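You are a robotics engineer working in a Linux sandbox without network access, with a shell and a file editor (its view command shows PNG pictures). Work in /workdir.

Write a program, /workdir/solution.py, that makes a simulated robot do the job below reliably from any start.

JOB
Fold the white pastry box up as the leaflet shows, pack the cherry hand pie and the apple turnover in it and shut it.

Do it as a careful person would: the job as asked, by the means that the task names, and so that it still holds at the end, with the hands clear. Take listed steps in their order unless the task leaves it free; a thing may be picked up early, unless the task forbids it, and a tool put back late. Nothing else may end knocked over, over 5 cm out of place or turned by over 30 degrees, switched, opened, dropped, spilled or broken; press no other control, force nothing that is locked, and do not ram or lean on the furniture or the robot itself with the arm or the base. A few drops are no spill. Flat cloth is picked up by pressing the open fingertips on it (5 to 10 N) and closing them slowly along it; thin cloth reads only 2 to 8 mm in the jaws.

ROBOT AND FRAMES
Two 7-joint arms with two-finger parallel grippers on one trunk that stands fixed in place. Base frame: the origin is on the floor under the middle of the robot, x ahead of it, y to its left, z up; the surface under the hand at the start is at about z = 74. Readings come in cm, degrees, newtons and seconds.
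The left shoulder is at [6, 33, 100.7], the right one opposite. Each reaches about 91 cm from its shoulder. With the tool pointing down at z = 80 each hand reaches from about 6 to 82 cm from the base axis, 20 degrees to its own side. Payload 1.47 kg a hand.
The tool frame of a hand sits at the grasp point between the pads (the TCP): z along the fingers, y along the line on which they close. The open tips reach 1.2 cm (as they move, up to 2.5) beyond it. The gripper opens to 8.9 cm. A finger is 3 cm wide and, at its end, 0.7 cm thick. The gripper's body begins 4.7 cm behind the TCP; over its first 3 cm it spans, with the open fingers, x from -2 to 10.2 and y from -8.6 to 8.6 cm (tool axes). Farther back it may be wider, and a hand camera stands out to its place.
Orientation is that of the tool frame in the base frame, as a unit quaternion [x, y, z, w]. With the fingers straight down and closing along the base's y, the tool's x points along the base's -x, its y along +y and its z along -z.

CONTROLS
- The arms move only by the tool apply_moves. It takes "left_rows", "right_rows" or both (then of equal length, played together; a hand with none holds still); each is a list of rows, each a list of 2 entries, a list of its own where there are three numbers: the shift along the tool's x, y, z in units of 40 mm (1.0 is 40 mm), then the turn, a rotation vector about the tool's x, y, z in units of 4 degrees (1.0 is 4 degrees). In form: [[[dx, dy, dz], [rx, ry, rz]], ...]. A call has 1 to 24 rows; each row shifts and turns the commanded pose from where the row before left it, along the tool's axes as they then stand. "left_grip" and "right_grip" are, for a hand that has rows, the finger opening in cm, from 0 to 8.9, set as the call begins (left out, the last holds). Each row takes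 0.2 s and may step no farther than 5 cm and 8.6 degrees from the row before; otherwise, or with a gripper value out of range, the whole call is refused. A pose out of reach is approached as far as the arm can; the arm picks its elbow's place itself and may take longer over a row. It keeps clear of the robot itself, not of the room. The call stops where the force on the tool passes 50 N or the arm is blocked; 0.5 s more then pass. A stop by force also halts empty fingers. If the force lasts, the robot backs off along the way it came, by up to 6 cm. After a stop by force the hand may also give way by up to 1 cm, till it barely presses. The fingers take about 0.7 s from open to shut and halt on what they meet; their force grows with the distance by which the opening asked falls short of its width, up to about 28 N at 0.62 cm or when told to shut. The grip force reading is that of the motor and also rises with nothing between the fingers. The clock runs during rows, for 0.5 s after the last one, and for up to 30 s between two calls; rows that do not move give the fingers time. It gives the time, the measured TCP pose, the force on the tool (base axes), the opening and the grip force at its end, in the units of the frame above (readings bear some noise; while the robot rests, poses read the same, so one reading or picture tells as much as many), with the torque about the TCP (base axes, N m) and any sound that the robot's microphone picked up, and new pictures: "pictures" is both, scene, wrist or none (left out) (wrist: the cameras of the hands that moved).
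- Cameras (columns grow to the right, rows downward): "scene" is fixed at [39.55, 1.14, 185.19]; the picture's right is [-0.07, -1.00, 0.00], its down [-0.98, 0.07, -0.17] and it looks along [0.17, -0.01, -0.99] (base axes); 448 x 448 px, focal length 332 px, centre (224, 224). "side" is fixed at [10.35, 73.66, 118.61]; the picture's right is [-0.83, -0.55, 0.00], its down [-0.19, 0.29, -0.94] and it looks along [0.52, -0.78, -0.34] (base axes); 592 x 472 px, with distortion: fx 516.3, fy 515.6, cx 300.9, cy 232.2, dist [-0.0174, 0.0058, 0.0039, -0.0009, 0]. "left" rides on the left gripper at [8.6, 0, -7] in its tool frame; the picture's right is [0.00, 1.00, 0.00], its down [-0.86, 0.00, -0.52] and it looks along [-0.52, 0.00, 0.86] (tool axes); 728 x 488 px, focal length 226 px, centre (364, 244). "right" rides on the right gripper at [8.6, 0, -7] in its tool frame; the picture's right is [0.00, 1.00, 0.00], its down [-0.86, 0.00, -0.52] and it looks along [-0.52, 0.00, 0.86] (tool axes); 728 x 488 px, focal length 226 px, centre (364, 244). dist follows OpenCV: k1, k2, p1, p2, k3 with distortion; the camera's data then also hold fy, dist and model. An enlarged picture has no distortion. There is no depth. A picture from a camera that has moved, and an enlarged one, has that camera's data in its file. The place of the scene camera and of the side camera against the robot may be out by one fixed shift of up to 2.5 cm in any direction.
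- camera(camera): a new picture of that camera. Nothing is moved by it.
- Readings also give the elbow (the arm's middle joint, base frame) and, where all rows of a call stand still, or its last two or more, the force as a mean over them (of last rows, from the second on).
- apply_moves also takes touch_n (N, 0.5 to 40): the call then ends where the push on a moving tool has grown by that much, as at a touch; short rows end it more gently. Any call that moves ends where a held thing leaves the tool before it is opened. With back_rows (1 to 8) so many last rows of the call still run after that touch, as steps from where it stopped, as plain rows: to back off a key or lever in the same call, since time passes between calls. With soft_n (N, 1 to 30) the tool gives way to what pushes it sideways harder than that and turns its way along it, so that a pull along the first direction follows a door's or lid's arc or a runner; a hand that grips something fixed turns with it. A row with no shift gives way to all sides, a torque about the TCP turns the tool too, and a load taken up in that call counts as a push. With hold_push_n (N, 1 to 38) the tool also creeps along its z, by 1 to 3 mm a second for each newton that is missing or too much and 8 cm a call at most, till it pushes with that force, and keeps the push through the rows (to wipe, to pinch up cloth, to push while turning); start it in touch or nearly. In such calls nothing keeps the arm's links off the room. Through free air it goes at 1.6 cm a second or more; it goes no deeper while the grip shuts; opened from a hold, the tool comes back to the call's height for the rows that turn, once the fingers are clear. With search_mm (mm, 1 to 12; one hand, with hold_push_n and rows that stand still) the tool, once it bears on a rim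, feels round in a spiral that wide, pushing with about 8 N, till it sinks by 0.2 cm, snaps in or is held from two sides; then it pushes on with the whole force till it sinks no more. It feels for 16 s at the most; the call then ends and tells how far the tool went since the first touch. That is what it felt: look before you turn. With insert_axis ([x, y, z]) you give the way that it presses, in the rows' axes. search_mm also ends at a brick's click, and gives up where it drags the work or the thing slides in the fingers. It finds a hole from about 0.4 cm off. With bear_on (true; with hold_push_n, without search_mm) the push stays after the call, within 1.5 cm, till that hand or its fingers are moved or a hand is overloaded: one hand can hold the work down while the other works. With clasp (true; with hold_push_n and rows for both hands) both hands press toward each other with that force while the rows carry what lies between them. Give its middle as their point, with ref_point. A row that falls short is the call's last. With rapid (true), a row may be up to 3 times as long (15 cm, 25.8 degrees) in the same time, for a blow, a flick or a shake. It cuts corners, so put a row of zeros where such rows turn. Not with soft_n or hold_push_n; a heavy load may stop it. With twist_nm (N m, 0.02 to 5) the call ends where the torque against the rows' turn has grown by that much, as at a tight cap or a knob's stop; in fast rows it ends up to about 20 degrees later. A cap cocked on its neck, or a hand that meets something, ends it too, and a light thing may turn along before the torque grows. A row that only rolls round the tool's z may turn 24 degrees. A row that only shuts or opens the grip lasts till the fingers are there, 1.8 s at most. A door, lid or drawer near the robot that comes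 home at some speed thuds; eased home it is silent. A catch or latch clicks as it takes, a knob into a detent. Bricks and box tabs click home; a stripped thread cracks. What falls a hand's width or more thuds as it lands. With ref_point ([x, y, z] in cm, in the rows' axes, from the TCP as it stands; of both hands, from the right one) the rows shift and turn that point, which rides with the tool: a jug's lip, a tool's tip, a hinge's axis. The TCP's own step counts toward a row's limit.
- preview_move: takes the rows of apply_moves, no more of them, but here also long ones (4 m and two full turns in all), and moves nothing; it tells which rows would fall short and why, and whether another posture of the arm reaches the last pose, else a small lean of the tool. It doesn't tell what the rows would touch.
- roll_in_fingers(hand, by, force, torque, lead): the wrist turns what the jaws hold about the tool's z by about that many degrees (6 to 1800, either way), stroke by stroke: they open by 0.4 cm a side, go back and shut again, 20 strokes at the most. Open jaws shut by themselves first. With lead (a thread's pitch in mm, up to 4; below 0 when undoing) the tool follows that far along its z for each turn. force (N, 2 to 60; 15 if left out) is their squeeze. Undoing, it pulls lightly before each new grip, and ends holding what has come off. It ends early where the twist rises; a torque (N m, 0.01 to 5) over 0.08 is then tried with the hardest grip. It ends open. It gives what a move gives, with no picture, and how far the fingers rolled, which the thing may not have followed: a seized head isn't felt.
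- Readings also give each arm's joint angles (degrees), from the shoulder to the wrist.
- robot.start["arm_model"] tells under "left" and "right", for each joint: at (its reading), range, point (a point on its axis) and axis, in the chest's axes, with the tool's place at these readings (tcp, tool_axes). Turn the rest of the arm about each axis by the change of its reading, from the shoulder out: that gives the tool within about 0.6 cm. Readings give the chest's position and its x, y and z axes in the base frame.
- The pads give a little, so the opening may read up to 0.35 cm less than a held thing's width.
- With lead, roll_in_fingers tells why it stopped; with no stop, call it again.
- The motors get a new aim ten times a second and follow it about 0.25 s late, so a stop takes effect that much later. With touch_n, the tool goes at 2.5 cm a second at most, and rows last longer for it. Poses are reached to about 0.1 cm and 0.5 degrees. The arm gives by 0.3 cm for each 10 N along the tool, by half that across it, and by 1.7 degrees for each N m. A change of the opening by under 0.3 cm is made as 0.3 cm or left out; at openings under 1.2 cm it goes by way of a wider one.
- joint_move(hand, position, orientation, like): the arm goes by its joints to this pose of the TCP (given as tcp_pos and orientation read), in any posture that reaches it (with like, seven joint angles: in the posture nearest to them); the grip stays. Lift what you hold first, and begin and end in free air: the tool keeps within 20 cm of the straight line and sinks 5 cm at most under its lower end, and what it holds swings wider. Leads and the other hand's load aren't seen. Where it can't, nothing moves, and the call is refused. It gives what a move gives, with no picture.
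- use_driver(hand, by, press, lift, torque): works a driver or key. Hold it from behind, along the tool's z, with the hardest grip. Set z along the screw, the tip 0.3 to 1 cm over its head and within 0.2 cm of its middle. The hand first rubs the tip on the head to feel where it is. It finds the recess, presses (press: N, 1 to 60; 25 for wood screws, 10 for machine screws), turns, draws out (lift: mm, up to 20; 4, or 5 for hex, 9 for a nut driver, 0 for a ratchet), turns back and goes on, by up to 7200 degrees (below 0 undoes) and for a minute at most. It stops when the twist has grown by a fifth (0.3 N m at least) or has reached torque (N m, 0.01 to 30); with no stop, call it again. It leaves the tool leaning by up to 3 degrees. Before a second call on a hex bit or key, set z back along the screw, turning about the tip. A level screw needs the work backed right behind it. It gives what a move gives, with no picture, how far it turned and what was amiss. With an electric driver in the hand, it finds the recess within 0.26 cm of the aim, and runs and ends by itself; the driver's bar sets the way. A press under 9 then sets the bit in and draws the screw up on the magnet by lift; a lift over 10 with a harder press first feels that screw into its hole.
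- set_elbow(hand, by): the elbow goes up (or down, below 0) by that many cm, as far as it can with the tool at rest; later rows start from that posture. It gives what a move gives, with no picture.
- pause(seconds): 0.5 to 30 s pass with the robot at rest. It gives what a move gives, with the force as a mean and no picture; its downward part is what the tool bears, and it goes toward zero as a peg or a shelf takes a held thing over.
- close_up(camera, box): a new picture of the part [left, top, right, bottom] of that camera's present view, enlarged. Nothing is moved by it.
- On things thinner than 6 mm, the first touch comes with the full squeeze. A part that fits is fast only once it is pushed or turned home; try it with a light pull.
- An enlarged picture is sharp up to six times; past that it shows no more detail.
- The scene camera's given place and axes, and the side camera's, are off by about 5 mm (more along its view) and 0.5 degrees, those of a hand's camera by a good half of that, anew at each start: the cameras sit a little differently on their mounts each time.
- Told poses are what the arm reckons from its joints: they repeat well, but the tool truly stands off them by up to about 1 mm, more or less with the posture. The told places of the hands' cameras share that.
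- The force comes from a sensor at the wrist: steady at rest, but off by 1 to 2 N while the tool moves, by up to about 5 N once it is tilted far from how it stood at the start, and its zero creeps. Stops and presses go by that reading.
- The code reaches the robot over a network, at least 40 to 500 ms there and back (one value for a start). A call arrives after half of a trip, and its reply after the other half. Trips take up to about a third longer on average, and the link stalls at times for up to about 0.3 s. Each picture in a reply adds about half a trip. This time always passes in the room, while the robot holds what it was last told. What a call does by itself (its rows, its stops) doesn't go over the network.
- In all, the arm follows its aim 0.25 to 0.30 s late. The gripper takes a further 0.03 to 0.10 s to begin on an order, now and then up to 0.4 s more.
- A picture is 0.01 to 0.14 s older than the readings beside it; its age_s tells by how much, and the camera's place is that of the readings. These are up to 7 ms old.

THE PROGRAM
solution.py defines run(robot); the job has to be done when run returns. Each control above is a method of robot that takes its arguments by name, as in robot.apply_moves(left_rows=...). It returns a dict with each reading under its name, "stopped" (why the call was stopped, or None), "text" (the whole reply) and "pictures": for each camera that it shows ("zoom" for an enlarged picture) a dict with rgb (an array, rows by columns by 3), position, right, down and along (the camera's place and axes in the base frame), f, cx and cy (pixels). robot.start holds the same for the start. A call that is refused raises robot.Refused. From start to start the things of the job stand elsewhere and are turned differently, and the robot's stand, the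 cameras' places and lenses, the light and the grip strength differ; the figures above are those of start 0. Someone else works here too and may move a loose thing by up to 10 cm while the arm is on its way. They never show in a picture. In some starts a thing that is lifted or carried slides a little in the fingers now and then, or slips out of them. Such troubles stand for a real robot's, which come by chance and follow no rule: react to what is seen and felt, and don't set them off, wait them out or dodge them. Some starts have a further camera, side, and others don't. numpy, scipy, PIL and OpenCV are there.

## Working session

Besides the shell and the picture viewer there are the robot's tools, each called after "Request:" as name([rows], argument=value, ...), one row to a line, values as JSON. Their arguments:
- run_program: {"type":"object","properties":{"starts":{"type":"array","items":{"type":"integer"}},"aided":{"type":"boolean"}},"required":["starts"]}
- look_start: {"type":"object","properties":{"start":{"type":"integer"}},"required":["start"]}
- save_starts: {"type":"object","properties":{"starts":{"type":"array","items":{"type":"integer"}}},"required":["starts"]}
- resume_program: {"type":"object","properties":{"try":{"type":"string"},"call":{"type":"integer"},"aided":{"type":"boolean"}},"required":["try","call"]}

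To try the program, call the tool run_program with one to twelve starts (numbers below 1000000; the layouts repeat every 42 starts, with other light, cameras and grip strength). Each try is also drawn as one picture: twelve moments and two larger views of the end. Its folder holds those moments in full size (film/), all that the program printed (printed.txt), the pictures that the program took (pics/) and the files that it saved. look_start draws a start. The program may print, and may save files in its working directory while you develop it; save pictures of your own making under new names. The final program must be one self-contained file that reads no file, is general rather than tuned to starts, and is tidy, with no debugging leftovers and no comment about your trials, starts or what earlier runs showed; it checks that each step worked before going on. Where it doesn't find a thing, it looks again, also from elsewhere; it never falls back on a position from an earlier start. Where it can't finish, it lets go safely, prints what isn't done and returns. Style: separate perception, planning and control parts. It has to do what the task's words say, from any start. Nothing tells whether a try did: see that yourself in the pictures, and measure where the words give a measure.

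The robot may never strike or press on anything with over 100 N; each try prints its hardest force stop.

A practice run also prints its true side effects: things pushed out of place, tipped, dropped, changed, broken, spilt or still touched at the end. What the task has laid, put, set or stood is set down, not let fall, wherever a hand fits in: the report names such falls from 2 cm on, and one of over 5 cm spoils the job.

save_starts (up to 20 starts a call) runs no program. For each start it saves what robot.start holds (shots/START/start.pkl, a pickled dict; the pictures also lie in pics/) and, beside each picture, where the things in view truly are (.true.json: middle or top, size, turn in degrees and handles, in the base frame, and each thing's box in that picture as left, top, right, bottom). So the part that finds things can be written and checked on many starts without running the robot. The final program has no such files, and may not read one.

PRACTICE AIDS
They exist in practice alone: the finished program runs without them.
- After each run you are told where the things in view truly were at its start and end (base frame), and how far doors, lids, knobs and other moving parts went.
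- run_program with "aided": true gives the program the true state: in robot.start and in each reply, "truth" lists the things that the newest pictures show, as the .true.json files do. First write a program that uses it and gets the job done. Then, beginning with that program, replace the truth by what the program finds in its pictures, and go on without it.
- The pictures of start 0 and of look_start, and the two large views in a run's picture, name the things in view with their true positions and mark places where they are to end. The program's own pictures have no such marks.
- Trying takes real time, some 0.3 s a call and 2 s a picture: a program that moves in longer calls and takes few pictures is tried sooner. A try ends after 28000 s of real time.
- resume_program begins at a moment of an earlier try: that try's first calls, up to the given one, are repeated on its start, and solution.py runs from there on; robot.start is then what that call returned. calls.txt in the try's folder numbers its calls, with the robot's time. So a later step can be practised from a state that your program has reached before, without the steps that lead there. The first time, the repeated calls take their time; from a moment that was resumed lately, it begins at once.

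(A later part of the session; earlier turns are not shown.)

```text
truly, at the end (base frame, cm): white pastry box middle [52.2, 2.2, 74.1], turned 5.0 degrees; cherry hand pie middle [56.0, 1.8, 75.2], turned 94.0 degrees; white pastry box inside top [52.2, 2.3, 74.2], turned 5.0 degrees; apple turnover middle [48.7, 1.2, 75.2], turned 94.0 degrees; white pastry box wall top middle [52.9, -6.6, 79.5], turned to 86.3 degrees (shut 90.0, open 0.0); white pastry box back wall middle [51.5, 11.2, 76.8], turned to 87.9 degrees (shut 90.0, open 0.0); white pastry box front wall middle [52.9, -6.8, 76.8], turned to 89.5 degrees (shut 90.0, open 0.0); white pastry box inner wall middle [52.9, -6.3, 76.9], turned to 92.9 degrees (shut 90.0, open 0.0); white pastry box left back ear middle [45.3, 10.4, 76.7], turned to 89.6 degrees (shut 90.0, open 0.0); white pastry box lid flap middle [52.8, -5.9, 76.8], turned to 86.4 degrees (shut 90.0, open 0.0); white pastry box left front ear middle [46.8, -7.0, 76.7], turned to 89.6 degrees (shut 90.0, open 0.0); white pastry box right back ear middle [57.7, 11.4, 76.8], turned to 89.5 degrees (shut 90.0, open 0.0); white pastry box right front ear middle [59.0, -6.1, 76.8], turned to 89.6 degrees (shut 90.0, open 0.0); white pastry box lid middle [52.1, 2.7, 79.3], turned to 93.6 degrees (shut 90.0, open 0.0); white pastry box left lid wing middle [43.6, 1.7, 77.1], turned to 93.9 degrees (shut 90.0, open 0.0); white pastry box left side middle [43.1, 1.4, 76.8], turned to 90.9 degrees (shut 90.0, open 0.0)
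truly, parts that move: white pastry box left lid wing turns from 90 (shut) to 0 (open) degrees: 0 at the start, 0 to 170.4 on the way, 93.9 at the end; white pastry box lid flap turns from 90 (shut) to 0 (open) degrees: 0 at the start, 0 to 110 on the way, 86.4 at the end; white pastry box lid turns from 90 (shut) to 0 (open) degrees: 0 at the start, -2.1 to 93.6 on the way, 93.6 at the end; white pastry box left back ear turns from 90 (shut) to 0 (open) degrees: 0 at the start, -81.3 to 165 on the way, 89.6 at the end; white pastry box back wall turns from 90 (shut) to 0 (open) degrees: -0 at the start, -0 to 90.5 on the way, 87.9 at the end; white pastry box right lid wing turns from 90 (shut) to 0 (open) degrees: 0 at the start, 0 to 170.8 on the way, 94.2 at the end; white pastry box left side turns from 90 (shut) to 0 (open) degrees: 0 at the start, 0 to 164.1 on the way, 90.9 at the end; white pastry box left front ear turns from 90 (shut) to 0 (open) degrees: -0 at the start, -77.4 to 145.3 on the way, 89.6 at the end
Trying again, as the left hand did not get where it was sent.
The box is folded, packed and shut.

start 424: the program ran to its end; ended at 942 s after 420 calls; force stops 0; side effects: none; picture: runs/082_start424/film.png
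truly, at the start (base frame, cm): white pastry box middle [57.3, 5.6, 74.1], turned 1.0 degrees; cherry hand pie middle [65.4, 49.8, 75.0], turned 150.0 degrees; white pastry box inside top [57.3, 5.7, 74.2], turned 1.0 degrees; apple turnover middle [78.4, -24.9, 75.0], turned -129.0 degrees
truly, at the end (base frame, cm): white pastry box middle [48.4, -1.8, 74.1], turned 0.0 degrees; cherry hand pie middle [51.8, -2.3, 75.2], turned 90.0 degrees; white pastry box inside top [48.4, -1.7, 74.2], turned 0.0 degrees; apple turnover middle [44.8, -2.4, 75.2], turned -89.0 degrees; white pastry box wall top middle [48.4, -10.6, 79.5], turned to 85.5 degrees (shut 90.0, open 0.0); white pastry box back wall middle [48.4, 7.3, 76.8], turned to 87.9 degrees (shut 90.0, open 0.0); white pastry box front wall middle [48.4, -10.8, 76.8], turned to 89.5 degrees (shut 90.0, open 0.0); white pastry box inner wall middle [48.4, -10.3, 76.9], turned to 93.7 degrees (shut 90.0, open 0.0); white pastry box left back ear middle [42.2, 6.9, 76.7], turned to 89.6 degrees (shut 90.0, open 0.0); white pastry box lid flap middle [48.4, -9.9, 76.9], turned to 86.8 degrees (shut 90.0, open 0.0); white pastry box left front ear middle [42.3, -10.5, 76.7], turned to 89.6 degrees (shut 90.0, open 0.0); white pastry box right back ear middle [54.6, 6.9, 76.8], turned to 89.6 degrees (shut 90.0, open 0.0); white pastry box right front ear middle [54.6, -10.5, 76.8], turned to 89.6 degrees (shut 90.0, open 0.0); white pastry box lid middle [48.4, -1.2, 79.3], turned to 93.1 degrees (shut 90.0, open 0.0); white pastry box left lid wing middle [39.8, -1.6, 77.2], turned to 95.0 degrees (shut 90.0, open 0.0); white pastry box left side middle [39.3, -1.8, 76.8], turned to 91.1 degrees (shut 90.0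, open 0.0)
truly, parts that move: white pastry box left lid wing turns from 90 (shut) to 0 (open) degrees: 0 at the start, 0 to 172 on the way, 95 at the end; white pastry box left back ear turns from 90 (shut) to 0 (open) degrees: 0 at the start, -81.6 to 164.9 on the way, 89.6 at the end; white pastry box lid turns from 90 (shut) to 0 (open) degrees: 0 at the start, -2.2 to 93.1 on the way, 93.1 at the end; white pastry box lid flap turns from 90 (shut) to 0 (open) degrees: 0 at the start, 0 to 110.3 on the way, 86.8 at the end; white pastry box back wall turns from 90 (shut) to 0 (open) degrees: -0 at the start, -0 to 90.5 on the way, 87.9 at the end; white pastry box left side turns from 90 (shut) to 0 (open) degrees: 0 at the start, 0 to 164.2 on the way, 91.1 at the end; white pastry box right lid wing turns from 90 (shut) to 0 (open) degrees: 0 at the start, 0 to 172 on the way, 95.5 at the end; white pastry box inner wall turns from 90 (shut) to 0 (open) degrees: -0 at the start, -1.1 to 137.1 on the way, 93.7 at the end
The box is folded, packed and shut.

start 425: the program ran to its end; ended at 935 s after 462 calls; force stops 0; side effects: none; picture: runs/082_start425/film.png
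truly, at the start (base frame, cm): white pastry box middle [57.6, -0.3, 74.1], turned 7.0 degrees; cherry hand pie middle [74.4, 44.0, 75.0], turned 111.0 degrees; white pastry box inside top [57.5, -0.2, 74.2], turned 7.0 degrees; apple turnover middle [81.4, -28.7, 75.0], turned -127.0 degrees; white pastry box lid flap middle [53.7, 33.3, 74.1], turned to 0.0 degrees (shut 90.0, open 0.0)
truly, at the end (base frame, cm): white pastry box middle [48.3, -1.7, 74.1], turned 0.0 degrees; cherry hand pie middle [51.8, -2.1, 75.2], turned 90.0 degrees; white pastry box inside top [48.2, -1.6, 74.2], turned 0.0 degrees; apple turnover middle [44.7, -2.3, 75.2], turned -89.0 degrees; white pastry box wall top middle [48.3, -10.5, 79.5], turned to 85.9 degrees (shut 90.0, open 0.0); white pastry box back wall middle [48.2, 7.4, 76.8], turned to 87.9 degrees (shut 90.0, open 0.0); white pastry box front wall middle [48.3, -10.7, 76.8], turned to 89.5 degrees (shut 90.0, open 0.0); white pastry box inner wall middle [48.3, -10.2, 76.9], turned to 93.4 degrees (shut 90.0, open 0.0); white pastry box left back ear middle [41.9, 7.0, 76.8], turned to 89.6 degrees (shut 90.0, open 0.0); white pastry box lid flap middle [48.3, -9.8, 76.8], turned to 86.4 degrees (shut 90.0, open 0.0); white pastry box left front ear middle [42.1, -10.5, 76.8], turned to 89.6 degrees (shut 90.0, open 0.0); white pastry box right back ear middle [54.4, 7.1, 76.8], turned to 89.6 degrees (shut 90.0, open 0.0); white pastry box right front ear middle [54.5, -10.4, 76.8], turned to 89.6 degrees (shut 90.0, open 0.0); white pastry box lid middle [48.2, -1.1, 79.3], turned to 93.5 degrees (shut 90.0, open 0.0); white pastry box left lid wing middle [39.6, -1.6, 77.1], turned to 93.1 degrees (shut 90.0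, open 0.0); white pastry box left side middle [39.1, -1.8, 76.8], turned to 89.4 degrees (shut 90.0, open 0.0)
truly, parts that move: white pastry box lid flap turns from 90 (shut) to 0 (open) degrees: 0 at the start, 0 to 110.3 on the way, 86.4 at the end; white pastry box left lid wing turns from 90 (shut) to 0 (open) degrees: 0 at the start, 0 to 169.2 on the way, 93.1 at the end; white pastry box lid turns from 90 (shut) to 0 (open) degrees: 0 at the start, -2.3 to 93.5 on the way, 93.5 at the end; white pastry box left front ear turns from 90 (shut) to 0 (open) degrees: -0 at the start, -76.1 to 146.2 on the way, 89.6 at the end; white pastry box inner wall turns from 90 (shut) to 0 (open) degrees: -0 at the start, -1.1 to 133.1 on the way, 93.4 at the end; white pastry box left back ear turns from 90 (shut) to 0 (open) degrees: 0 at the start, -79.6 to 165.3 on the way, 89.6 at the end; white pastry box wall top turns from 90 (shut) to 0 (open) degrees: -0 at the start, -0.6 to 88.7 on the way, 85.9 at the end; white pastry box right lid wing turns from 90 (shut) to 0 (open) degrees: 0 at the start, 0 to 172 on the way, 94.7 at the end
The apple turnover was not carried all the way, as it slipped out of the fingers.
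The box is folded, packed and shut.

start 426: the program ran to its end; ended at 1004 s after 419 calls; force stops 0; side effects: none; picture: runs/082_start426/film.png
truly, at the start (base frame, cm): white pastry box middle [56.5, 2.7, 74.1], turned 22.0 degrees; cherry hand pie middle [49.1, 52.5, 75.0], turned 148.0 degrees; white pastry box inside top [56.4, 2.8, 74.2], turned 22.0 degrees; apple turnover middle [63.0, -32.4, 75.0], turned -6.0 degrees; white pastry box lid middle [47.9, 24.0, 74.1], turned to 0.0 degrees (shut 90.0, open 0.0); white pastry box lid flap middle [43.8, 34.1, 74.1], turned to 0.0 degrees (shut 90.0, open 0.0); white pastry box left lid wing middle [37.6, 20.3, 74.1], turned to 0.0 degrees (shut 90.0, open 0.0); white pastry box right lid wing middle [57.9, 28.4, 74.1], turned to 0.0 degrees (shut 90.0, open 0.0); white pastry box back wall middle [52.1, 13.5, 74.1], turned to -0.0 degrees (shut 90.0, open 0.0); white pastry box left back ear middle [41.2, 9.0, 74.1], turned to 0.0 degrees (shut 90.0, open 0.0); white pastry box right back ear middle [63.1, 17.8, 74.1], turned to 0.0 degrees (shut 90.0, open 0.0); white pastry box left front ear middle [49.9, -12.5, 74.1], turned to -0.0 degrees (shut 90.0, open 0.0); white pastry box left side middle [45.5, -1.8, 74.1], turned to 0.0 degrees (shut 90.0, open 0.0); white pastry box front wall middle [60.8, -8.2, 74.1], turned to -0.0 degrees (shut 90.0, open 0.0); white pastry box wall top middle [61.9, -10.9, 74.1], turned to -0.0 degrees (shut 90.0, open 0.0); white pastry box inner wall middle [63.0, -13.6, 74.1], turned to -0.0 degrees (shut 90.0, open 0.0)
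truly, at the end (base frame, cm): white pastry box middle [44.2, -6.2, 74.1], turned 0.0 degrees; cherry hand pie middle [47.6, -6.6, 75.2], turned 89.0 degrees; white pastry box inside top [44.2, -6.0, 74.2], turned 0.0 degrees; apple turnover middle [40.8, -7.1, 75.2], turned -91.0 degrees; white pastry box wall top middle [44.1, -14.9, 79.5], turned to 83.9 degrees (shut 90.0, open 0.0); white pastry box back wall middle [44.2, 2.9, 76.8], turned to 87.9 degrees (shut 90.0, open 0.0); white pastry box front wall middle [44.1, -15.1, 76.8], turned to 89.5 degrees (shut 90.0, open 0.0); white pastry box inner wall middle [44.1, -14.6, 76.9], turned to 95.3 degrees (shut 90.0, open 0.0); white pastry box left back ear middle [38.0, 2.6, 76.8], turned to 89.5 degrees (shut 90.0, open 0.0); white pastry box lid flap middle [44.1, -14.3, 76.8], turned to 86.5 degrees (shut 90.0, open 0.0); white pastry box left front ear middle [38.0, -14.9, 76.8], turned to 89.6 degrees (shut 90.0, open 0.0); white pastry box right back ear middle [50.4, 2.6, 76.7], turned to 89.6 degrees (shut 90.0, open 0.0); white pastry box right front ear middle [50.3, -14.9, 76.7], turned to 89.6 degrees (shut 90.0, open 0.0); white pastry box lid middle [44.2, -5.6, 79.3], turned to 93.4 degrees (shut 90.0, open 0.0); white pastry box left lid wing middle [35.6, -5.9, 77.2], turned to 94.0 degrees (shut 90.0, open 0.0); white pastry box left side middle [35.1, -6.1, 76.8], turned to 89.8 degrees (shut 90.0, open 0.0)
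truly, parts that move: white pastry box lid turns from 90 (shut) to 0 (open) degrees: 0 at the start, -2.2 to 93.4 on the way, 93.4 at the end; white pastry box lid flap turns from 90 (shut) to 0 (open) degrees: 0 at the start, 0 to 109.8 on the way, 86.5 at the end; white pastry box left lid wing turns from 90 (shut) to 0 (open) degrees: 0 at the start, 0 to 169.2 on the way, 94 at the end; white pastry box right lid wing turns from 90 (shut) to 0 (open) degrees: 0 at the start, 0 to 172 on the way, 95.7 at the end; white pastry box back wall turns from 90 (shut) to 0 (open) degrees: -0 at the start, -0 to 90.5 on the way, 87.9 at the end; white pastry box left back ear turns from 90 (shut) to 0 (open) degrees: 0 at the start, -79.4 to 166.6 on the way, 89.5 at the end; white pastry box right back ear turns from 90 (shut) to 0 (open) degrees: 0 at the start, -78.2 to 165.4 on the way, 89.6 at the end; white pastry box left front ear turns from 90 (shut) to 0 (open) degrees: -0 at the start, -75.9 to 145.5 on the way, 89.6 at the end
The box is folded, packed and shut.

start 427: the program ran to its end; ended at 874 s after 416 calls; force stops 0; side effects: none; picture: runs/082_start427/film.png
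truly, at the start (base frame, cm): white pastry box middle [51.2, 2.9, 74.1], turned 6.0 degrees; cherry hand pie middle [69.5, 39.6, 75.0], turned 132.0 degrees; white pastry box inside top [51.2, 3.0, 74.2], turned 6.0 degrees; apple turnover middle [67.6, -33.4, 75.0], turned -74.0 degrees; white pastry box left back ear middle [38.4, 13.3, 74.1], turned to 0.0 degrees (shut 90.0, open 0.0); white pastry box back wall middle [50.1, 14.5, 74.1], turned to -0.0 degrees (shut 90.0, open 0.0); white pastry box left lid wing middle [38.1, 25.1, 74.1], turned to 0.0 degrees (shut 90.0, open 0.0); white pastry box lid middle [48.9, 25.8, 74.1], turned to 0.0 degrees (shut 90.0, open 0.0); white pastry box left side middle [39.5, 1.7, 74.1], turned to 0.0 degrees (shut 90.0, open 0.0); white pastry box right back ear middle [61.8, 15.6, 74.1], turned to 0.0 degrees (shut 90.0, open 0.0); white pastry box right lid wing middle [59.8, 27.2, 74.1], turned to 0.0 degrees (shut 90.0, open 0.0); white pastry box lid flap middle [47.9, 36.6, 74.1], turned to 0.0 degrees (shut 90.0, open 0.0); white pastry box right side middle [63.0, 4.1, 74.1], turned to 0.0 degrees (shut 90.0, open 0.0); white pastry box left front ear middle [40.7, -9.9, 74.1], turned to -0.0 degrees (shut 90.0, open 0.0); white pastry box front wall middle [52.4, -8.7, 74.1], turned to -0.0 degrees (shut 90.0, open 0.0); white pastry box wall top middle [52.7, -11.6, 74.1], turned to -0.0 degrees (shut 90.0, open 0.0)
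truly, at the end (base frame, cm): white pastry box middle [43.8, -6.2, 74.1], turned 0.0 degrees; cherry hand pie middle [47.2, -6.8, 75.2], turned 90.0 degrees; white pastry box inside top [43.8, -6.0, 74.2], turned 0.0 degrees; apple turnover middle [40.2, -6.8, 75.2], turned -90.0 degrees; white pastry box wall top middle [43.8, -14.9, 79.5], turned to 86.7 degrees (shut 90.0, open 0.0); white pastry box back wall middle [43.7, 2.9, 76.8], turned to 87.9 degrees (shut 90.0, open 0.0); white pastry box front wall middle [43.8, -15.1, 76.8], turned to 89.5 degrees (shut 90.0, open 0.0); white pastry box inner wall middle [43.8, -14.6, 76.9], turned to 92.5 degrees (shut 90.0, open 0.0); white pastry box left back ear middle [37.5, 2.5, 76.8], turned to 89.7 degrees (shut 90.0, open 0.0); white pastry box lid flap middle [43.8, -14.3, 76.8], turned to 86.5 degrees (shut 90.0, open 0.0); white pastry box left front ear middle [37.6, -14.9, 76.8], turned to 89.6 degrees (shut 90.0, open 0.0); white pastry box right back ear middle [50.0, 2.6, 76.8], turned to 89.7 degrees (shut 90.0, open 0.0); white pastry box right front ear middle [50.0, -14.9, 76.8], turned to 89.6 degrees (shut 90.0, open 0.0); white pastry box lid middle [43.8, -5.6, 79.3], turned to 93.5 degrees (shut 90.0, open 0.0); white pastry box left lid wing middle [35.2, -6.0, 77.1], turned to 93.8 degrees (shut 90.0, open 0.0); white pastry box left side middle [34.6, -6.2, 76.8], turned to 89.4 degrees (shut 90.0, open 0.0)
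truly, parts that move: white pastry box left back ear turns from 90 (shut) to 0 (open) degrees: 0 at the start, -81.5 to 167.7 on the way, 89.7 at the end; white pastry box back wall turns from 90 (shut) to 0 (open) degrees: -0 at the start, -0 to 90.5 on the way, 87.9 at the end; white pastry box left lid wing turns from 90 (shut) to 0 (open) degrees: 0 at the start, 0 to 170.7 on the way, 93.8 at the end; white pastry box lid turns from 90 (shut) to 0 (open) degrees: 0 at the start, -2.1 to 93.5 on the way, 93.5 at the end; white pastry box left side turns from 90 (shut) to 0 (open) degrees: 0 at the start, 0 to 164.2 on the way, 89.4 at the end; white pastry box right back ear turns from 90 (shut) to 0 (open) degrees: 0 at the start, -75.8 to 166.1 on the way, 89.7 at the end; white pastry box right lid wing turns from 90 (shut) to 0 (open) degrees: 0 at the start, 0 to 170.4 on the way, 94.1 at the end; white pastry box lid flap turns from 90 (shut) to 0 (open) degrees: 0 at the start, 0 to 110.1 on the way, 86.5 at the end
The box is folded, packed and shut.

start 428: the program ran to its end; ended at 978 s after 467 calls; force stops 0; side effects: none; picture: runs/082_start428/film.png
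truly, at the start (base frame, cm): white pastry box middle [51.9, -3.9, 74.1], turned 3.0 degrees; cherry hand pie middle [53.0, 41.3, 75.0], turned 20.0 degrees; white pastry box inside top [51.9, -3.8, 74.2], turned 3.0 degrees; apple turnover middle [54.6, -31.4, 75.0], turned 36.0 degrees; white pastry box wall top middle [52.6, -18.5, 74.1], turned to -0.0 degrees (shut 90.0, open 0.0); white pastry box front wall middle [52.4, -15.5, 74.1], turned to -0.0 degrees (shut 90.0, open 0.0); white pastry box inner wall middle [52.7, -21.4, 74.1], turned to -0.0 degrees (shut 90.0, open 0.0); white pastry box right front ear middle [64.2, -15.0, 74.1], turned to -0.0 degrees (shut 90.0, open 0.0); white pastry box left front ear middle [40.7, -16.1, 74.1], turned to -0.0 degrees (shut 90.0, open 0.0); white pastry box right side middle [63.7, -3.3, 74.1], turned to 0.0 degrees (shut 90.0, open 0.0); white pastry box left side middle [40.1, -4.4, 74.1], turned to 0.0 degrees (shut 90.0, open 0.0); white pastry box left lid wing middle [39.9, 19.0, 74.1], turned to 0.0 degrees (shut 90.0, open 0.0); white pastry box lid middle [50.8, 19.1, 74.1], turned to 0.0 degrees (shut 90.0, open 0.0); white pastry box left back ear middle [39.6, 7.2, 74.1], turned to 0.0 degrees (shut 90.0, open 0.0); white pastry box back wall middle [51.4, 7.8, 74.1], turned to -0.0 degrees (shut 90.0, open 0.0); white pastry box right back ear middle [63.1, 8.3, 74.1], turned to 0.0 degrees (shut 90.0, open 0.0)
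truly, at the end (base frame, cm): white pastry box middle [44.0, -6.1, 74.1], turned -1.0 degrees; cherry hand pie middle [47.5, -6.9, 75.2], turned -92.0 degrees; white pastry box inside top [44.0, -5.9, 74.2], turned -1.0 degrees; apple turnover middle [40.4, -6.4, 75.2], turned 88.0 degrees; white pastry box wall top middle [43.8, -14.8, 79.5], turned to 87.3 degrees (shut 90.0, open 0.0); white pastry box back wall middle [44.1, 3.0, 76.8], turned to 87.9 degrees (shut 90.0, open 0.0); white pastry box front wall middle [43.8, -15.0, 76.8], turned to 89.5 degrees (shut 90.0, open 0.0); white pastry box left back ear middle [38.0, 2.8, 76.7], turned to 89.7 degrees (shut 90.0, open 0.0); white pastry box inner wall middle [43.8, -14.5, 76.9], turned to 92.0 degrees (shut 90.0, open 0.0); white pastry box lid flap middle [43.8, -14.2, 76.8], turned to 86.5 degrees (shut 90.0, open 0.0); white pastry box left front ear middle [37.7, -14.7, 76.7], turned to 89.6 degrees (shut 90.0, open 0.0); white pastry box right back ear middle [50.4, 2.6, 76.8], turned to 89.6 degrees (shut 90.0, open 0.0); white pastry box right front ear middle [50.0, -14.9, 76.8], turned to 89.6 degrees (shut 90.0, open 0.0); white pastry box lid middle [44.0, -5.5, 79.3], turned to 93.5 degrees (shut 90.0, open 0.0); white pastry box left lid wing middle [35.4, -5.7, 77.1], turned to 95.0 degrees (shut 90.0, open 0.0); white pastry box left side middle [34.9, -5.9, 76.8], turned to 90.9 degrees (shut 90.0, open 0.0)
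truly, parts that move: white pastry box wall top turns from 90 (shut) to 0 (open) degrees: -0 at the start, -0.1 to 90 on the way, 87.3 at the end; white pastry box front wall turns from 90 (shut) to 0 (open) degrees: -0 at the start, -0 to 90.6 on the way, 89.5 at the end; white pastry box inner wall turns from 90 (shut) to 0 (open) degrees: -0 at the start, -0 to 132 on the way, 92 at the end; white pastry box right front ear turns from 90 (shut) to 0 (open) degrees: -0 at the start, -72.8 to 146.5 on the way, 89.6 at the end; white pastry box left front ear turns from 90 (shut) to 0 (open) degrees: -0 at the start, -78.5 to 143.7 on the way, 89.6 at the end; white pastry box right side turns from 90 (shut) to 0 (open) degrees: 0 at the start, 0 to 162.4 on the way, 89.4 at the end; white pastry box left side turns from 90 (shut) to 0 (open) degrees: 0 at the start, 0 to 164.5 on the way, 90.9 at the end; white pastry box left lid wing turns from 90 (shut) to 0 (open) degrees: 0 at the start, 0 to 172 on the way, 95 at the end
The cherry hand pie was not carried all the way, as it slipped out of the fingers.
The box is folded, packed and shut.

start 429: the program ran to its end; ended at 965 s after 460 calls; force stops 0; side effects: none; picture: runs/082_start429/film.png
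truly, at the start (base frame, cm): white pastry box middle [62.1, 12.3, 74.1], turned 6.0 degrees; cherry hand pie middle [81.1, 45.8, 75.0], turned -148.0 degrees; white pastry box inside top [62.1, 12.4, 74.2], turned 6.0 degrees; apple turnover middle [56.6, -17.5, 75.0], turned -88.0 degrees; white pastry box left front ear middle [51.6, -0.5, 74.1], turned to -0.0 degrees (shut 90.0, open 0.0); white pastry box inner wall middle [63.9, -5.1, 74.1], turned to -0.0 degrees (shut 90.0, open 0.0); white pastry box wall top middle [63.6, -2.2, 74.1], turned to -0.0 degrees (shut 90.0, open 0.0); white pastry box front wall middle [63.3, 0.7, 74.1], turned to -0.0 degrees (shut 90.0, open 0.0); white pastry box left side middle [50.4, 11.1, 74.1], turned to 0.0 degrees (shut 90.0, open 0.0); white pastry box lid flap middle [58.6, 46.0, 74.1], turned to 0.0 degrees (shut 90.0, open 0.0); white pastry box right front ear middle [75.0, 1.9, 74.1], turned to -0.0 degrees (shut 90.0, open 0.0); white pastry box left lid wing middle [48.9, 34.4, 74.1], turned to 0.0 degrees (shut 90.0, open 0.0)
truly, at the end (base frame, cm): white pastry box middle [52.1, 2.5, 74.1], turned 4.0 degrees; cherry hand pie middle [55.7, 2.4, 75.2], turned -85.0 degrees; white pastry box inside top [52.1, 2.6, 74.2], turned 4.0 degrees; apple turnover middle [48.6, 1.5, 75.2], turned -83.0 degrees; white pastry box wall top middle [52.8, -6.2, 79.5], turned to 85.2 degrees (shut 90.0, open 0.0); white pastry box back wall middle [51.4, 11.5, 76.8], turned to 87.9 degrees (shut 90.0, open 0.0); white pastry box front wall middle [52.8, -6.4, 76.8], turned to 89.5 degrees (shut 90.0, open 0.0); white pastry box inner wall middle [52.7, -5.9, 76.9], turned to 94.0 degrees (shut 90.0, open 0.0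); white pastry box left back ear middle [45.2, 10.7, 76.8], turned to 89.6 degrees (shut 90.0, open 0.0); white pastry box lid flap middle [52.7, -5.6, 76.8], turned to 86.5 degrees (shut 90.0, open 0.0); white pastry box left front ear middle [46.6, -6.7, 76.8], turned to 89.6 degrees (shut 90.0, open 0.0); white pastry box right back ear middle [57.6, 11.7, 76.8], turned to 89.6 degrees (shut 90.0, open 0.0); white pastry box right front ear middle [58.9, -5.7, 76.8], turned to 89.6 degrees (shut 90.0, open 0.0); white pastry box lid middle [52.0, 3.1, 79.3], turned to 93.4 degrees (shut 90.0, open 0.0); white pastry box left lid wing middle [43.5, 2.1, 77.2], turned to 94.4 degrees (shut 90.0, open 0.0); white pastry box left side middle [43.0, 1.8, 76.8], turned to 89.4 degrees (shut 90.0, open 0.0)
truly, parts that move: white pastry box left front ear turns from 90 (shut) to 0 (open) degrees: -0 at the start, -77.1 to 147.8 on the way, 89.6 at the end; white pastry box inner wall turns from 90 (shut) to 0 (open) degrees: -0 at the start, -0.1 to 136.3 on the way, 94 at the end; white pastry box wall top turns from 90 (shut) to 0 (open) degrees: -0 at the start, -0.1 to 88.2 on the way, 85.2 at the end; white pastry box front wall turns from 90 (shut) to 0 (open) degrees: -0 at the start, -0 to 90.5 on the way, 89.5 at the end; white pastry box left side turns from 90 (shut) to 0 (open) degrees: 0 at the start, 0 to 164 on the way, 89.4 at the end; white pastry box lid flap turns from 90 (shut) to 0 (open) degrees: 0 at the start, 0 to 109.8 on the way, 86.5 at the end; white pastry box right front ear turns from 90 (shut) to 0 (open) degrees: -0 at the start, -73.5 to 146 on the way, 89.6 at the end; white pastry box left lid wing turns from 90 (shut) to 0 (open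) degrees: 0 at the start, 0 to 171.3 on the way, 94.4 at the end
The box is folded, packed and shut.

start 430: the program ran to its end; ended at 992 s after 444 calls; force stops 0; side effects: none; picture: runs/082_start430/film.png
truly, at the start (base frame, cm): white pastry box middle [50.2, 2.2, 74.1], turned 34.0 degrees; cherry hand pie middle [60.7, 31.5, 75.0], turned 36.0 degrees; white pastry box inside top [50.2, 2.3, 74.2], turned 34.0 degrees; apple turnover middle [77.6, -24.8, 75.0], turned -15.0 degrees; white pastry box back wall middle [43.8, 11.9, 74.1], turned to -0.0 degrees (shut 90.0, open 0.0); white pastry box lid middle [37.5, 21.3, 74.1], turned to -0.0 degrees (shut 90.0, open 0.0); white pastry box right back ear middle [53.6, 18.4, 74.1], turned to 0.0 degrees (shut 90.0, open 0.0); white pastry box right lid wing middle [46.3, 27.7, 74.1], turned to 0.0 degrees (shut 90.0, open 0.0); white pastry box left back ear middle [34.0, 5.3, 74.1], turned to 0.0 degrees (shut 90.0, open 0.0); white pastry box left lid wing middle [28.2, 15.6, 74.1], turned to 0.0 degrees (shut 90.0, open 0.0); white pastry box lid flap middle [31.5, 30.4, 74.1], turned to 0.0 degrees (shut 90.0, open 0.0); white pastry box right side middle [60.1, 8.7, 74.1], turned to -0.0 degrees (shut 90.0, open 0.0); white pastry box left side middle [40.4, -4.4, 74.1], turned to 0.0 degrees (shut 90.0, open 0.0); white pastry box front wall middle [56.7, -7.5, 74.1], turned to -0.0 degrees (shut 90.0, open 0.0); white pastry box right front ear middle [66.5, -1.0, 74.1], turned to -0.0 degrees (shut 90.0, open 0.0)
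truly, at the end (base frame, cm): white pastry box middle [43.7, -6.4, 74.1], turned 0.0 degrees; cherry hand pie middle [47.3, -7.1, 75.2], turned 90.0 degrees; white pastry box inside top [43.7, -6.2, 74.2], turned 0.0 degrees; apple turnover middle [40.4, -7.0, 75.2], turned -89.0 degrees; white pastry box wall top middle [43.8, -15.1, 79.5], turned to 86.3 degrees (shut 90.0, open 0.0); white pastry box back wall middle [43.6, 2.7, 76.8], turned to 87.8 degrees (shut 90.0, open 0.0); white pastry box front wall middle [43.8, -15.3, 76.8], turned to 89.5 degrees (shut 90.0, open 0.0); white pastry box lid flap middle [43.7, -14.5, 77.1], turned to 87.3 degrees (shut 90.0, open 0.0); white pastry box inner wall middle [43.7, -14.8, 76.9], turned to 92.9 degrees (shut 90.0, open 0.0); white pastry box left back ear middle [37.5, 2.4, 76.7], turned to 89.6 degrees (shut 90.0, open 0.0); white pastry box left front ear middle [37.6, -15.1, 76.7], turned to 89.6 degrees (shut 90.0, open 0.0); white pastry box right back ear middle [49.9, 2.4, 76.8], turned to 89.6 degrees (shut 90.0, open 0.0); white pastry box right front ear middle [50.0, -15.1, 76.8], turned to 89.6 degrees (shut 90.0, open 0.0); white pastry box lid middle [43.7, -5.8, 79.4], turned to 92.5 degrees (shut 90.0, open 0.0); white pastry box left lid wing middle [35.1, -6.2, 77.3], turned to 94.4 degrees (shut 90.0, open 0.0); white pastry box left side middle [34.7, -6.4, 76.8], turned to 91.2 degrees (shut 90.0, open 0.0)
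truly, parts that move: white pastry box back wall turns from 90 (shut) to 0 (open) degrees: -0 at the start, -0 to 90.5 on the way, 87.8 at the end; white pastry box lid turns from 90 (shut) to 0 (open) degrees: -0 at the start, -2 to 92.5 on the way, 92.5 at the end; white pastry box right back ear turns from 90 (shut) to 0 (open) degrees: 0 at the start, -73.8 to 166.2 on the way, 89.6 at the end; white pastry box right lid wing turns from 90 (shut) to 0 (open) degrees: 0 at the start, 0 to 172 on the way, 94.7 at the end; white pastry box left back ear turns from 90 (shut) to 0 (open) degrees: 0 at the start, -82 to 164 on the way, 89.6 at the end; white pastry box left lid wing turns from 90 (shut) to 0 (open) degrees: 0 at the start, 0 to 170.6 on the way, 94.4 at the end; white pastry box lid flap turns from 90 (shut) to 0 (open) degrees: 0 at the start, 0 to 109.9 on the way, 87.3 at the end; white pastry box right side turns from 90 (shut) to 0 (open) degrees: -0 at the start, -0 to 162 on the way, 89.3 at the end
The box is folded, packed and shut.

start 431: the program ran to its end; ended at 963 s after 431 calls; force stops 0; side effects: none; picture: runs/082_start431/film.png
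truly, at the start (base frame, cm): white pastry box middle [60.0, -0.3, 74.1], turned 6.0 degrees; cherry hand pie middle [81.0, 34.7, 75.0], turned 165.0 degrees; white pastry box inside top [60.0, -0.2, 74.2], turned 6.0 degrees; apple turnover middle [60.2, -41.3, 75.0], turned -155.0 degrees; white pastry box left front ear middle [49.5, -13.1, 74.1], turned to -0.0 degrees (shut 90.0, open 0.0); white pastry box inner wall middle [61.8, -17.7, 74.1], turned to -0.0 degrees (shut 90.0, open 0.0); white pastry box left side middle [48.3, -1.5, 74.1], turned to 0.0 degrees (shut 90.0, open 0.0); white pastry box wall top middle [61.5, -14.8, 74.1], turned to -0.0 degrees (shut 90.0, open 0.0); white pastry box front wall middle [61.2, -11.9, 74.1], turned to -0.0 degrees (shut 90.0, open 0.0)
truly, at the end (base frame, cm): white pastry box middle [48.5, -1.7, 74.1], turned 0.0 degrees; cherry hand pie middle [51.9, -2.4, 75.2], turned 91.0 degrees; white pastry box inside top [48.5, -1.6, 74.2], turned 0.0 degrees; apple turnover middle [44.9, -2.1, 75.2], turned 90.0 degrees; white pastry box wall top middle [48.6, -10.5, 79.5], turned to 83.5 degrees (shut 90.0, open 0.0); white pastry box back wall middle [48.4, 7.3, 76.8], turned to 87.9 degrees (shut 90.0, open 0.0); white pastry box front wall middle [48.6, -10.7, 76.8], turned to 89.5 degrees (shut 90.0, open 0.0); white pastry box inner wall middle [48.6, -10.2, 76.9], turned to 95.7 degrees (shut 90.0, open 0.0); white pastry box left back ear middle [42.3, 6.9, 76.7], turned to 89.9 degrees (shut 90.0, open 0.0); white pastry box lid flap middle [48.6, -9.9, 76.9], turned to 86.8 degrees (shut 90.0, open 0.0); white pastry box left front ear middle [42.5, -10.5, 76.7], turned to 89.6 degrees (shut 90.0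, open 0.0); white pastry box right back ear middle [54.7, 7.0, 76.8], turned to 89.6 degrees (shut 90.0, open 0.0); white pastry box right front ear middle [54.8, -10.4, 76.8], turned to 89.6 degrees (shut 90.0, open 0.0); white pastry box lid middle [48.5, -1.2, 79.3], turned to 93.1 degrees (shut 90.0, open 0.0); white pastry box left lid wing middle [39.9, -1.6, 77.2], turned to 94.5 degrees (shut 90.0, open 0.0); white pastry box left side middle [39.5, -1.8, 76.8], turned to 91.1 degrees (shut 90.0, open 0.0)
truly, parts that move: white pastry box left front ear turns from 90 (shut) to 0 (open) degrees: -0 at the start, -77.8 to 148.2 on the way, 89.6 at the end; white pastry box inner wall turns from 90 (shut) to 0 (open) degrees: -0 at the start, -0.2 to 136.7 on the way, 95.7 at the end; white pastry box left side turns from 90 (shut) to 0 (open) degrees: 0 at the start, 0 to 164.3 on the way, 91.1 at the end; white pastry box wall top turns from 90 (shut) to 0 (open) degrees: -0 at the start, -0.1 to 88.1 on the way, 83.5 at the end; white pastry box front wall turns from 90 (shut) to 0 (open) degrees: -0 at the start, -0 to 90.5 on the way, 89.5 at the end; white pastry box left lid wing turns from 90 (shut) to 0 (open) degrees: 0 at the start, 0 to 171.2 on the way, 94.5 at the end; white pastry box lid flap turns from 90 (shut) to 0 (open) degrees: 0 at the start, 0 to 109.7 on the way, 86.8 at the end; white pastry box lid turns from 90 (shut) to 0 (open) degrees: 0 at the start, -2.1 to 93.1 on the way, 93.1 at the end
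The box is folded, packed and shut.
```

```bash
cd /workdir; cat src/*.py | diff - solution.py && echo same; wc -l src/*.py; ls runs | tail -15; cat runs/082_start421/printed.txt; ls runs/082_start421 runs/082_start421/film; ls runs/082_start421/pics | tail -30
```

```text
same
   186 src/a_head.py
   269 src/b_control.py
   380 src/c1_model.py
   130 src/c2_pastry.py
   369 src/d_plan.py
   727 src/e_job.py
  2061 total
080_start40
080_start41
081_start40
082_start420
082_start421
082_start422
082_start423
082_start424
082_start425
082_start426
082_start427
082_start428
082_start429
082_start430
082_start431
Trying again, as the left hand did not get where it was sent.
Stopped, as the box is not to be seen. Not done: locking the inner wall; raising the back wall; folding the lid's wings and flap; standing the lid up; packing the cherry hand pie; packing the apple turnover; shutting the box.
runs/082_start421:
calls.txt
film
film.png
pics
printed.txt
solution.py

runs/082_start421/film:
00_0s.png
01_28s.png
02_58s.png
03_76s.png
04_102s.png
05_136s.png
06_185s.png
07_235s.png
08_296s.png
09_374s.png
10_490s.png
11_587s.png
169_right.json
169_right.png
177_left.json
177_left.png
189_left.json
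189_left.png
190_right.json
190_right.png
197_right.json
197_right.png
204_right.json
204_right.png
215_left.json
215_left.png
216_right.json
216_right.png
223_right.json
223_right.png
234_right.json
234_right.png
255_left.json
255_left.png
256_right.json
256_right.png
258_left.json
258_left.png
259_right.json
259_right.png
260_scene.json
260_scene.png
```

View /workdir/runs/082_start421/film.png

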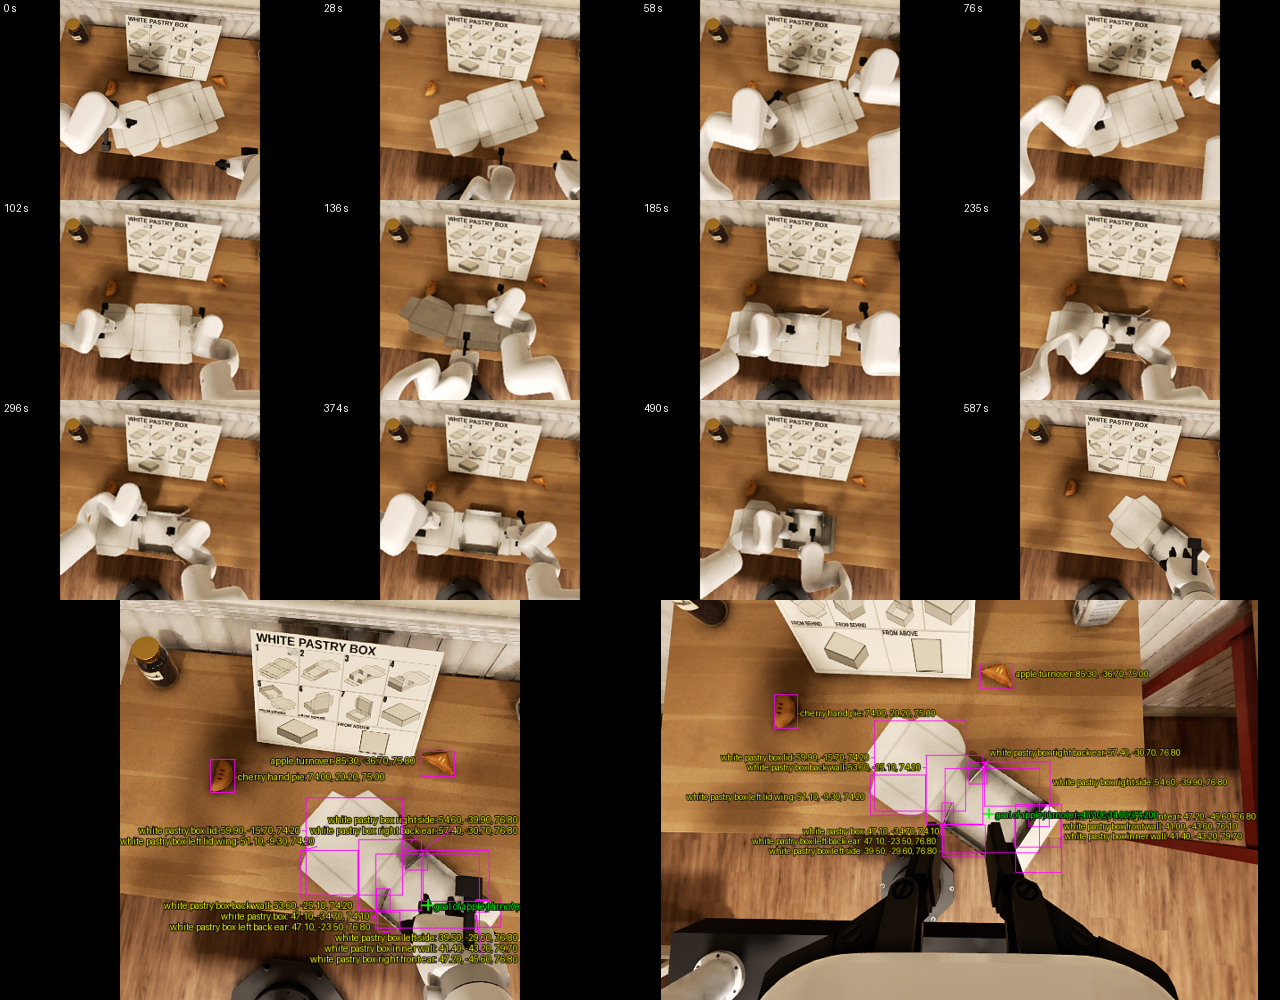

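```bash
cd /workdir; cp -r src dev/src_backup_g; cp solution.py dev/solution_082.py; tail -50 runs/082_start421/calls.txt | cut -c1-260
```

```text
172 458.0 s apply_moves
173 463.1 s apply_moves
174 464.4 s set_elbow
175 464.8 s camera
176 465.5 s camera
177 471.4 s apply_moves
178 474.8 s apply_moves
179 476.6 s apply_moves
180 478.3 s apply_moves
181 479.6 s apply_moves
182 480.9 s set_elbow
183 481.3 s camera
184 484.2 s apply_moves
185 486.7 s apply_moves
186 490.4 s apply_moves
187 491.9 s apply_moves
188 495.4 s apply_moves
189 498.2 s apply_moves
190 501.9 s apply_moves
191 504.1 s apply_moves
192 507.8 s apply_moves
193 508.4 s camera
194 512.6 s apply_moves
195 514.2 s apply_moves
196 520.5 s apply_moves
197 523.3 s apply_moves
198 525.1 s apply_moves
199 526.7 s apply_moves
200 528.8 s apply_moves
201 530.4 s apply_moves
202 532.1 s apply_moves
203 533.4 s apply_moves
204 538.8 s apply_moves
205 540.0 s apply_moves
206 542.1 s apply_moves
207 544.6 s apply_moves
208 547.4 s apply_moves
209 550.0 s apply_moves
210 552.7 s apply_moves
211 554.0 s set_elbow
212 554.5 s camera
213 555.2 s camera
214 570.0 s apply_moves
215 570.5 s camera
216 571.4 s camera
217 572.1 s camera
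218 582.4 s apply_moves
219 583.6 s apply_moves
220 585.3 s apply_moves
221 586.6 s apply_moves
```

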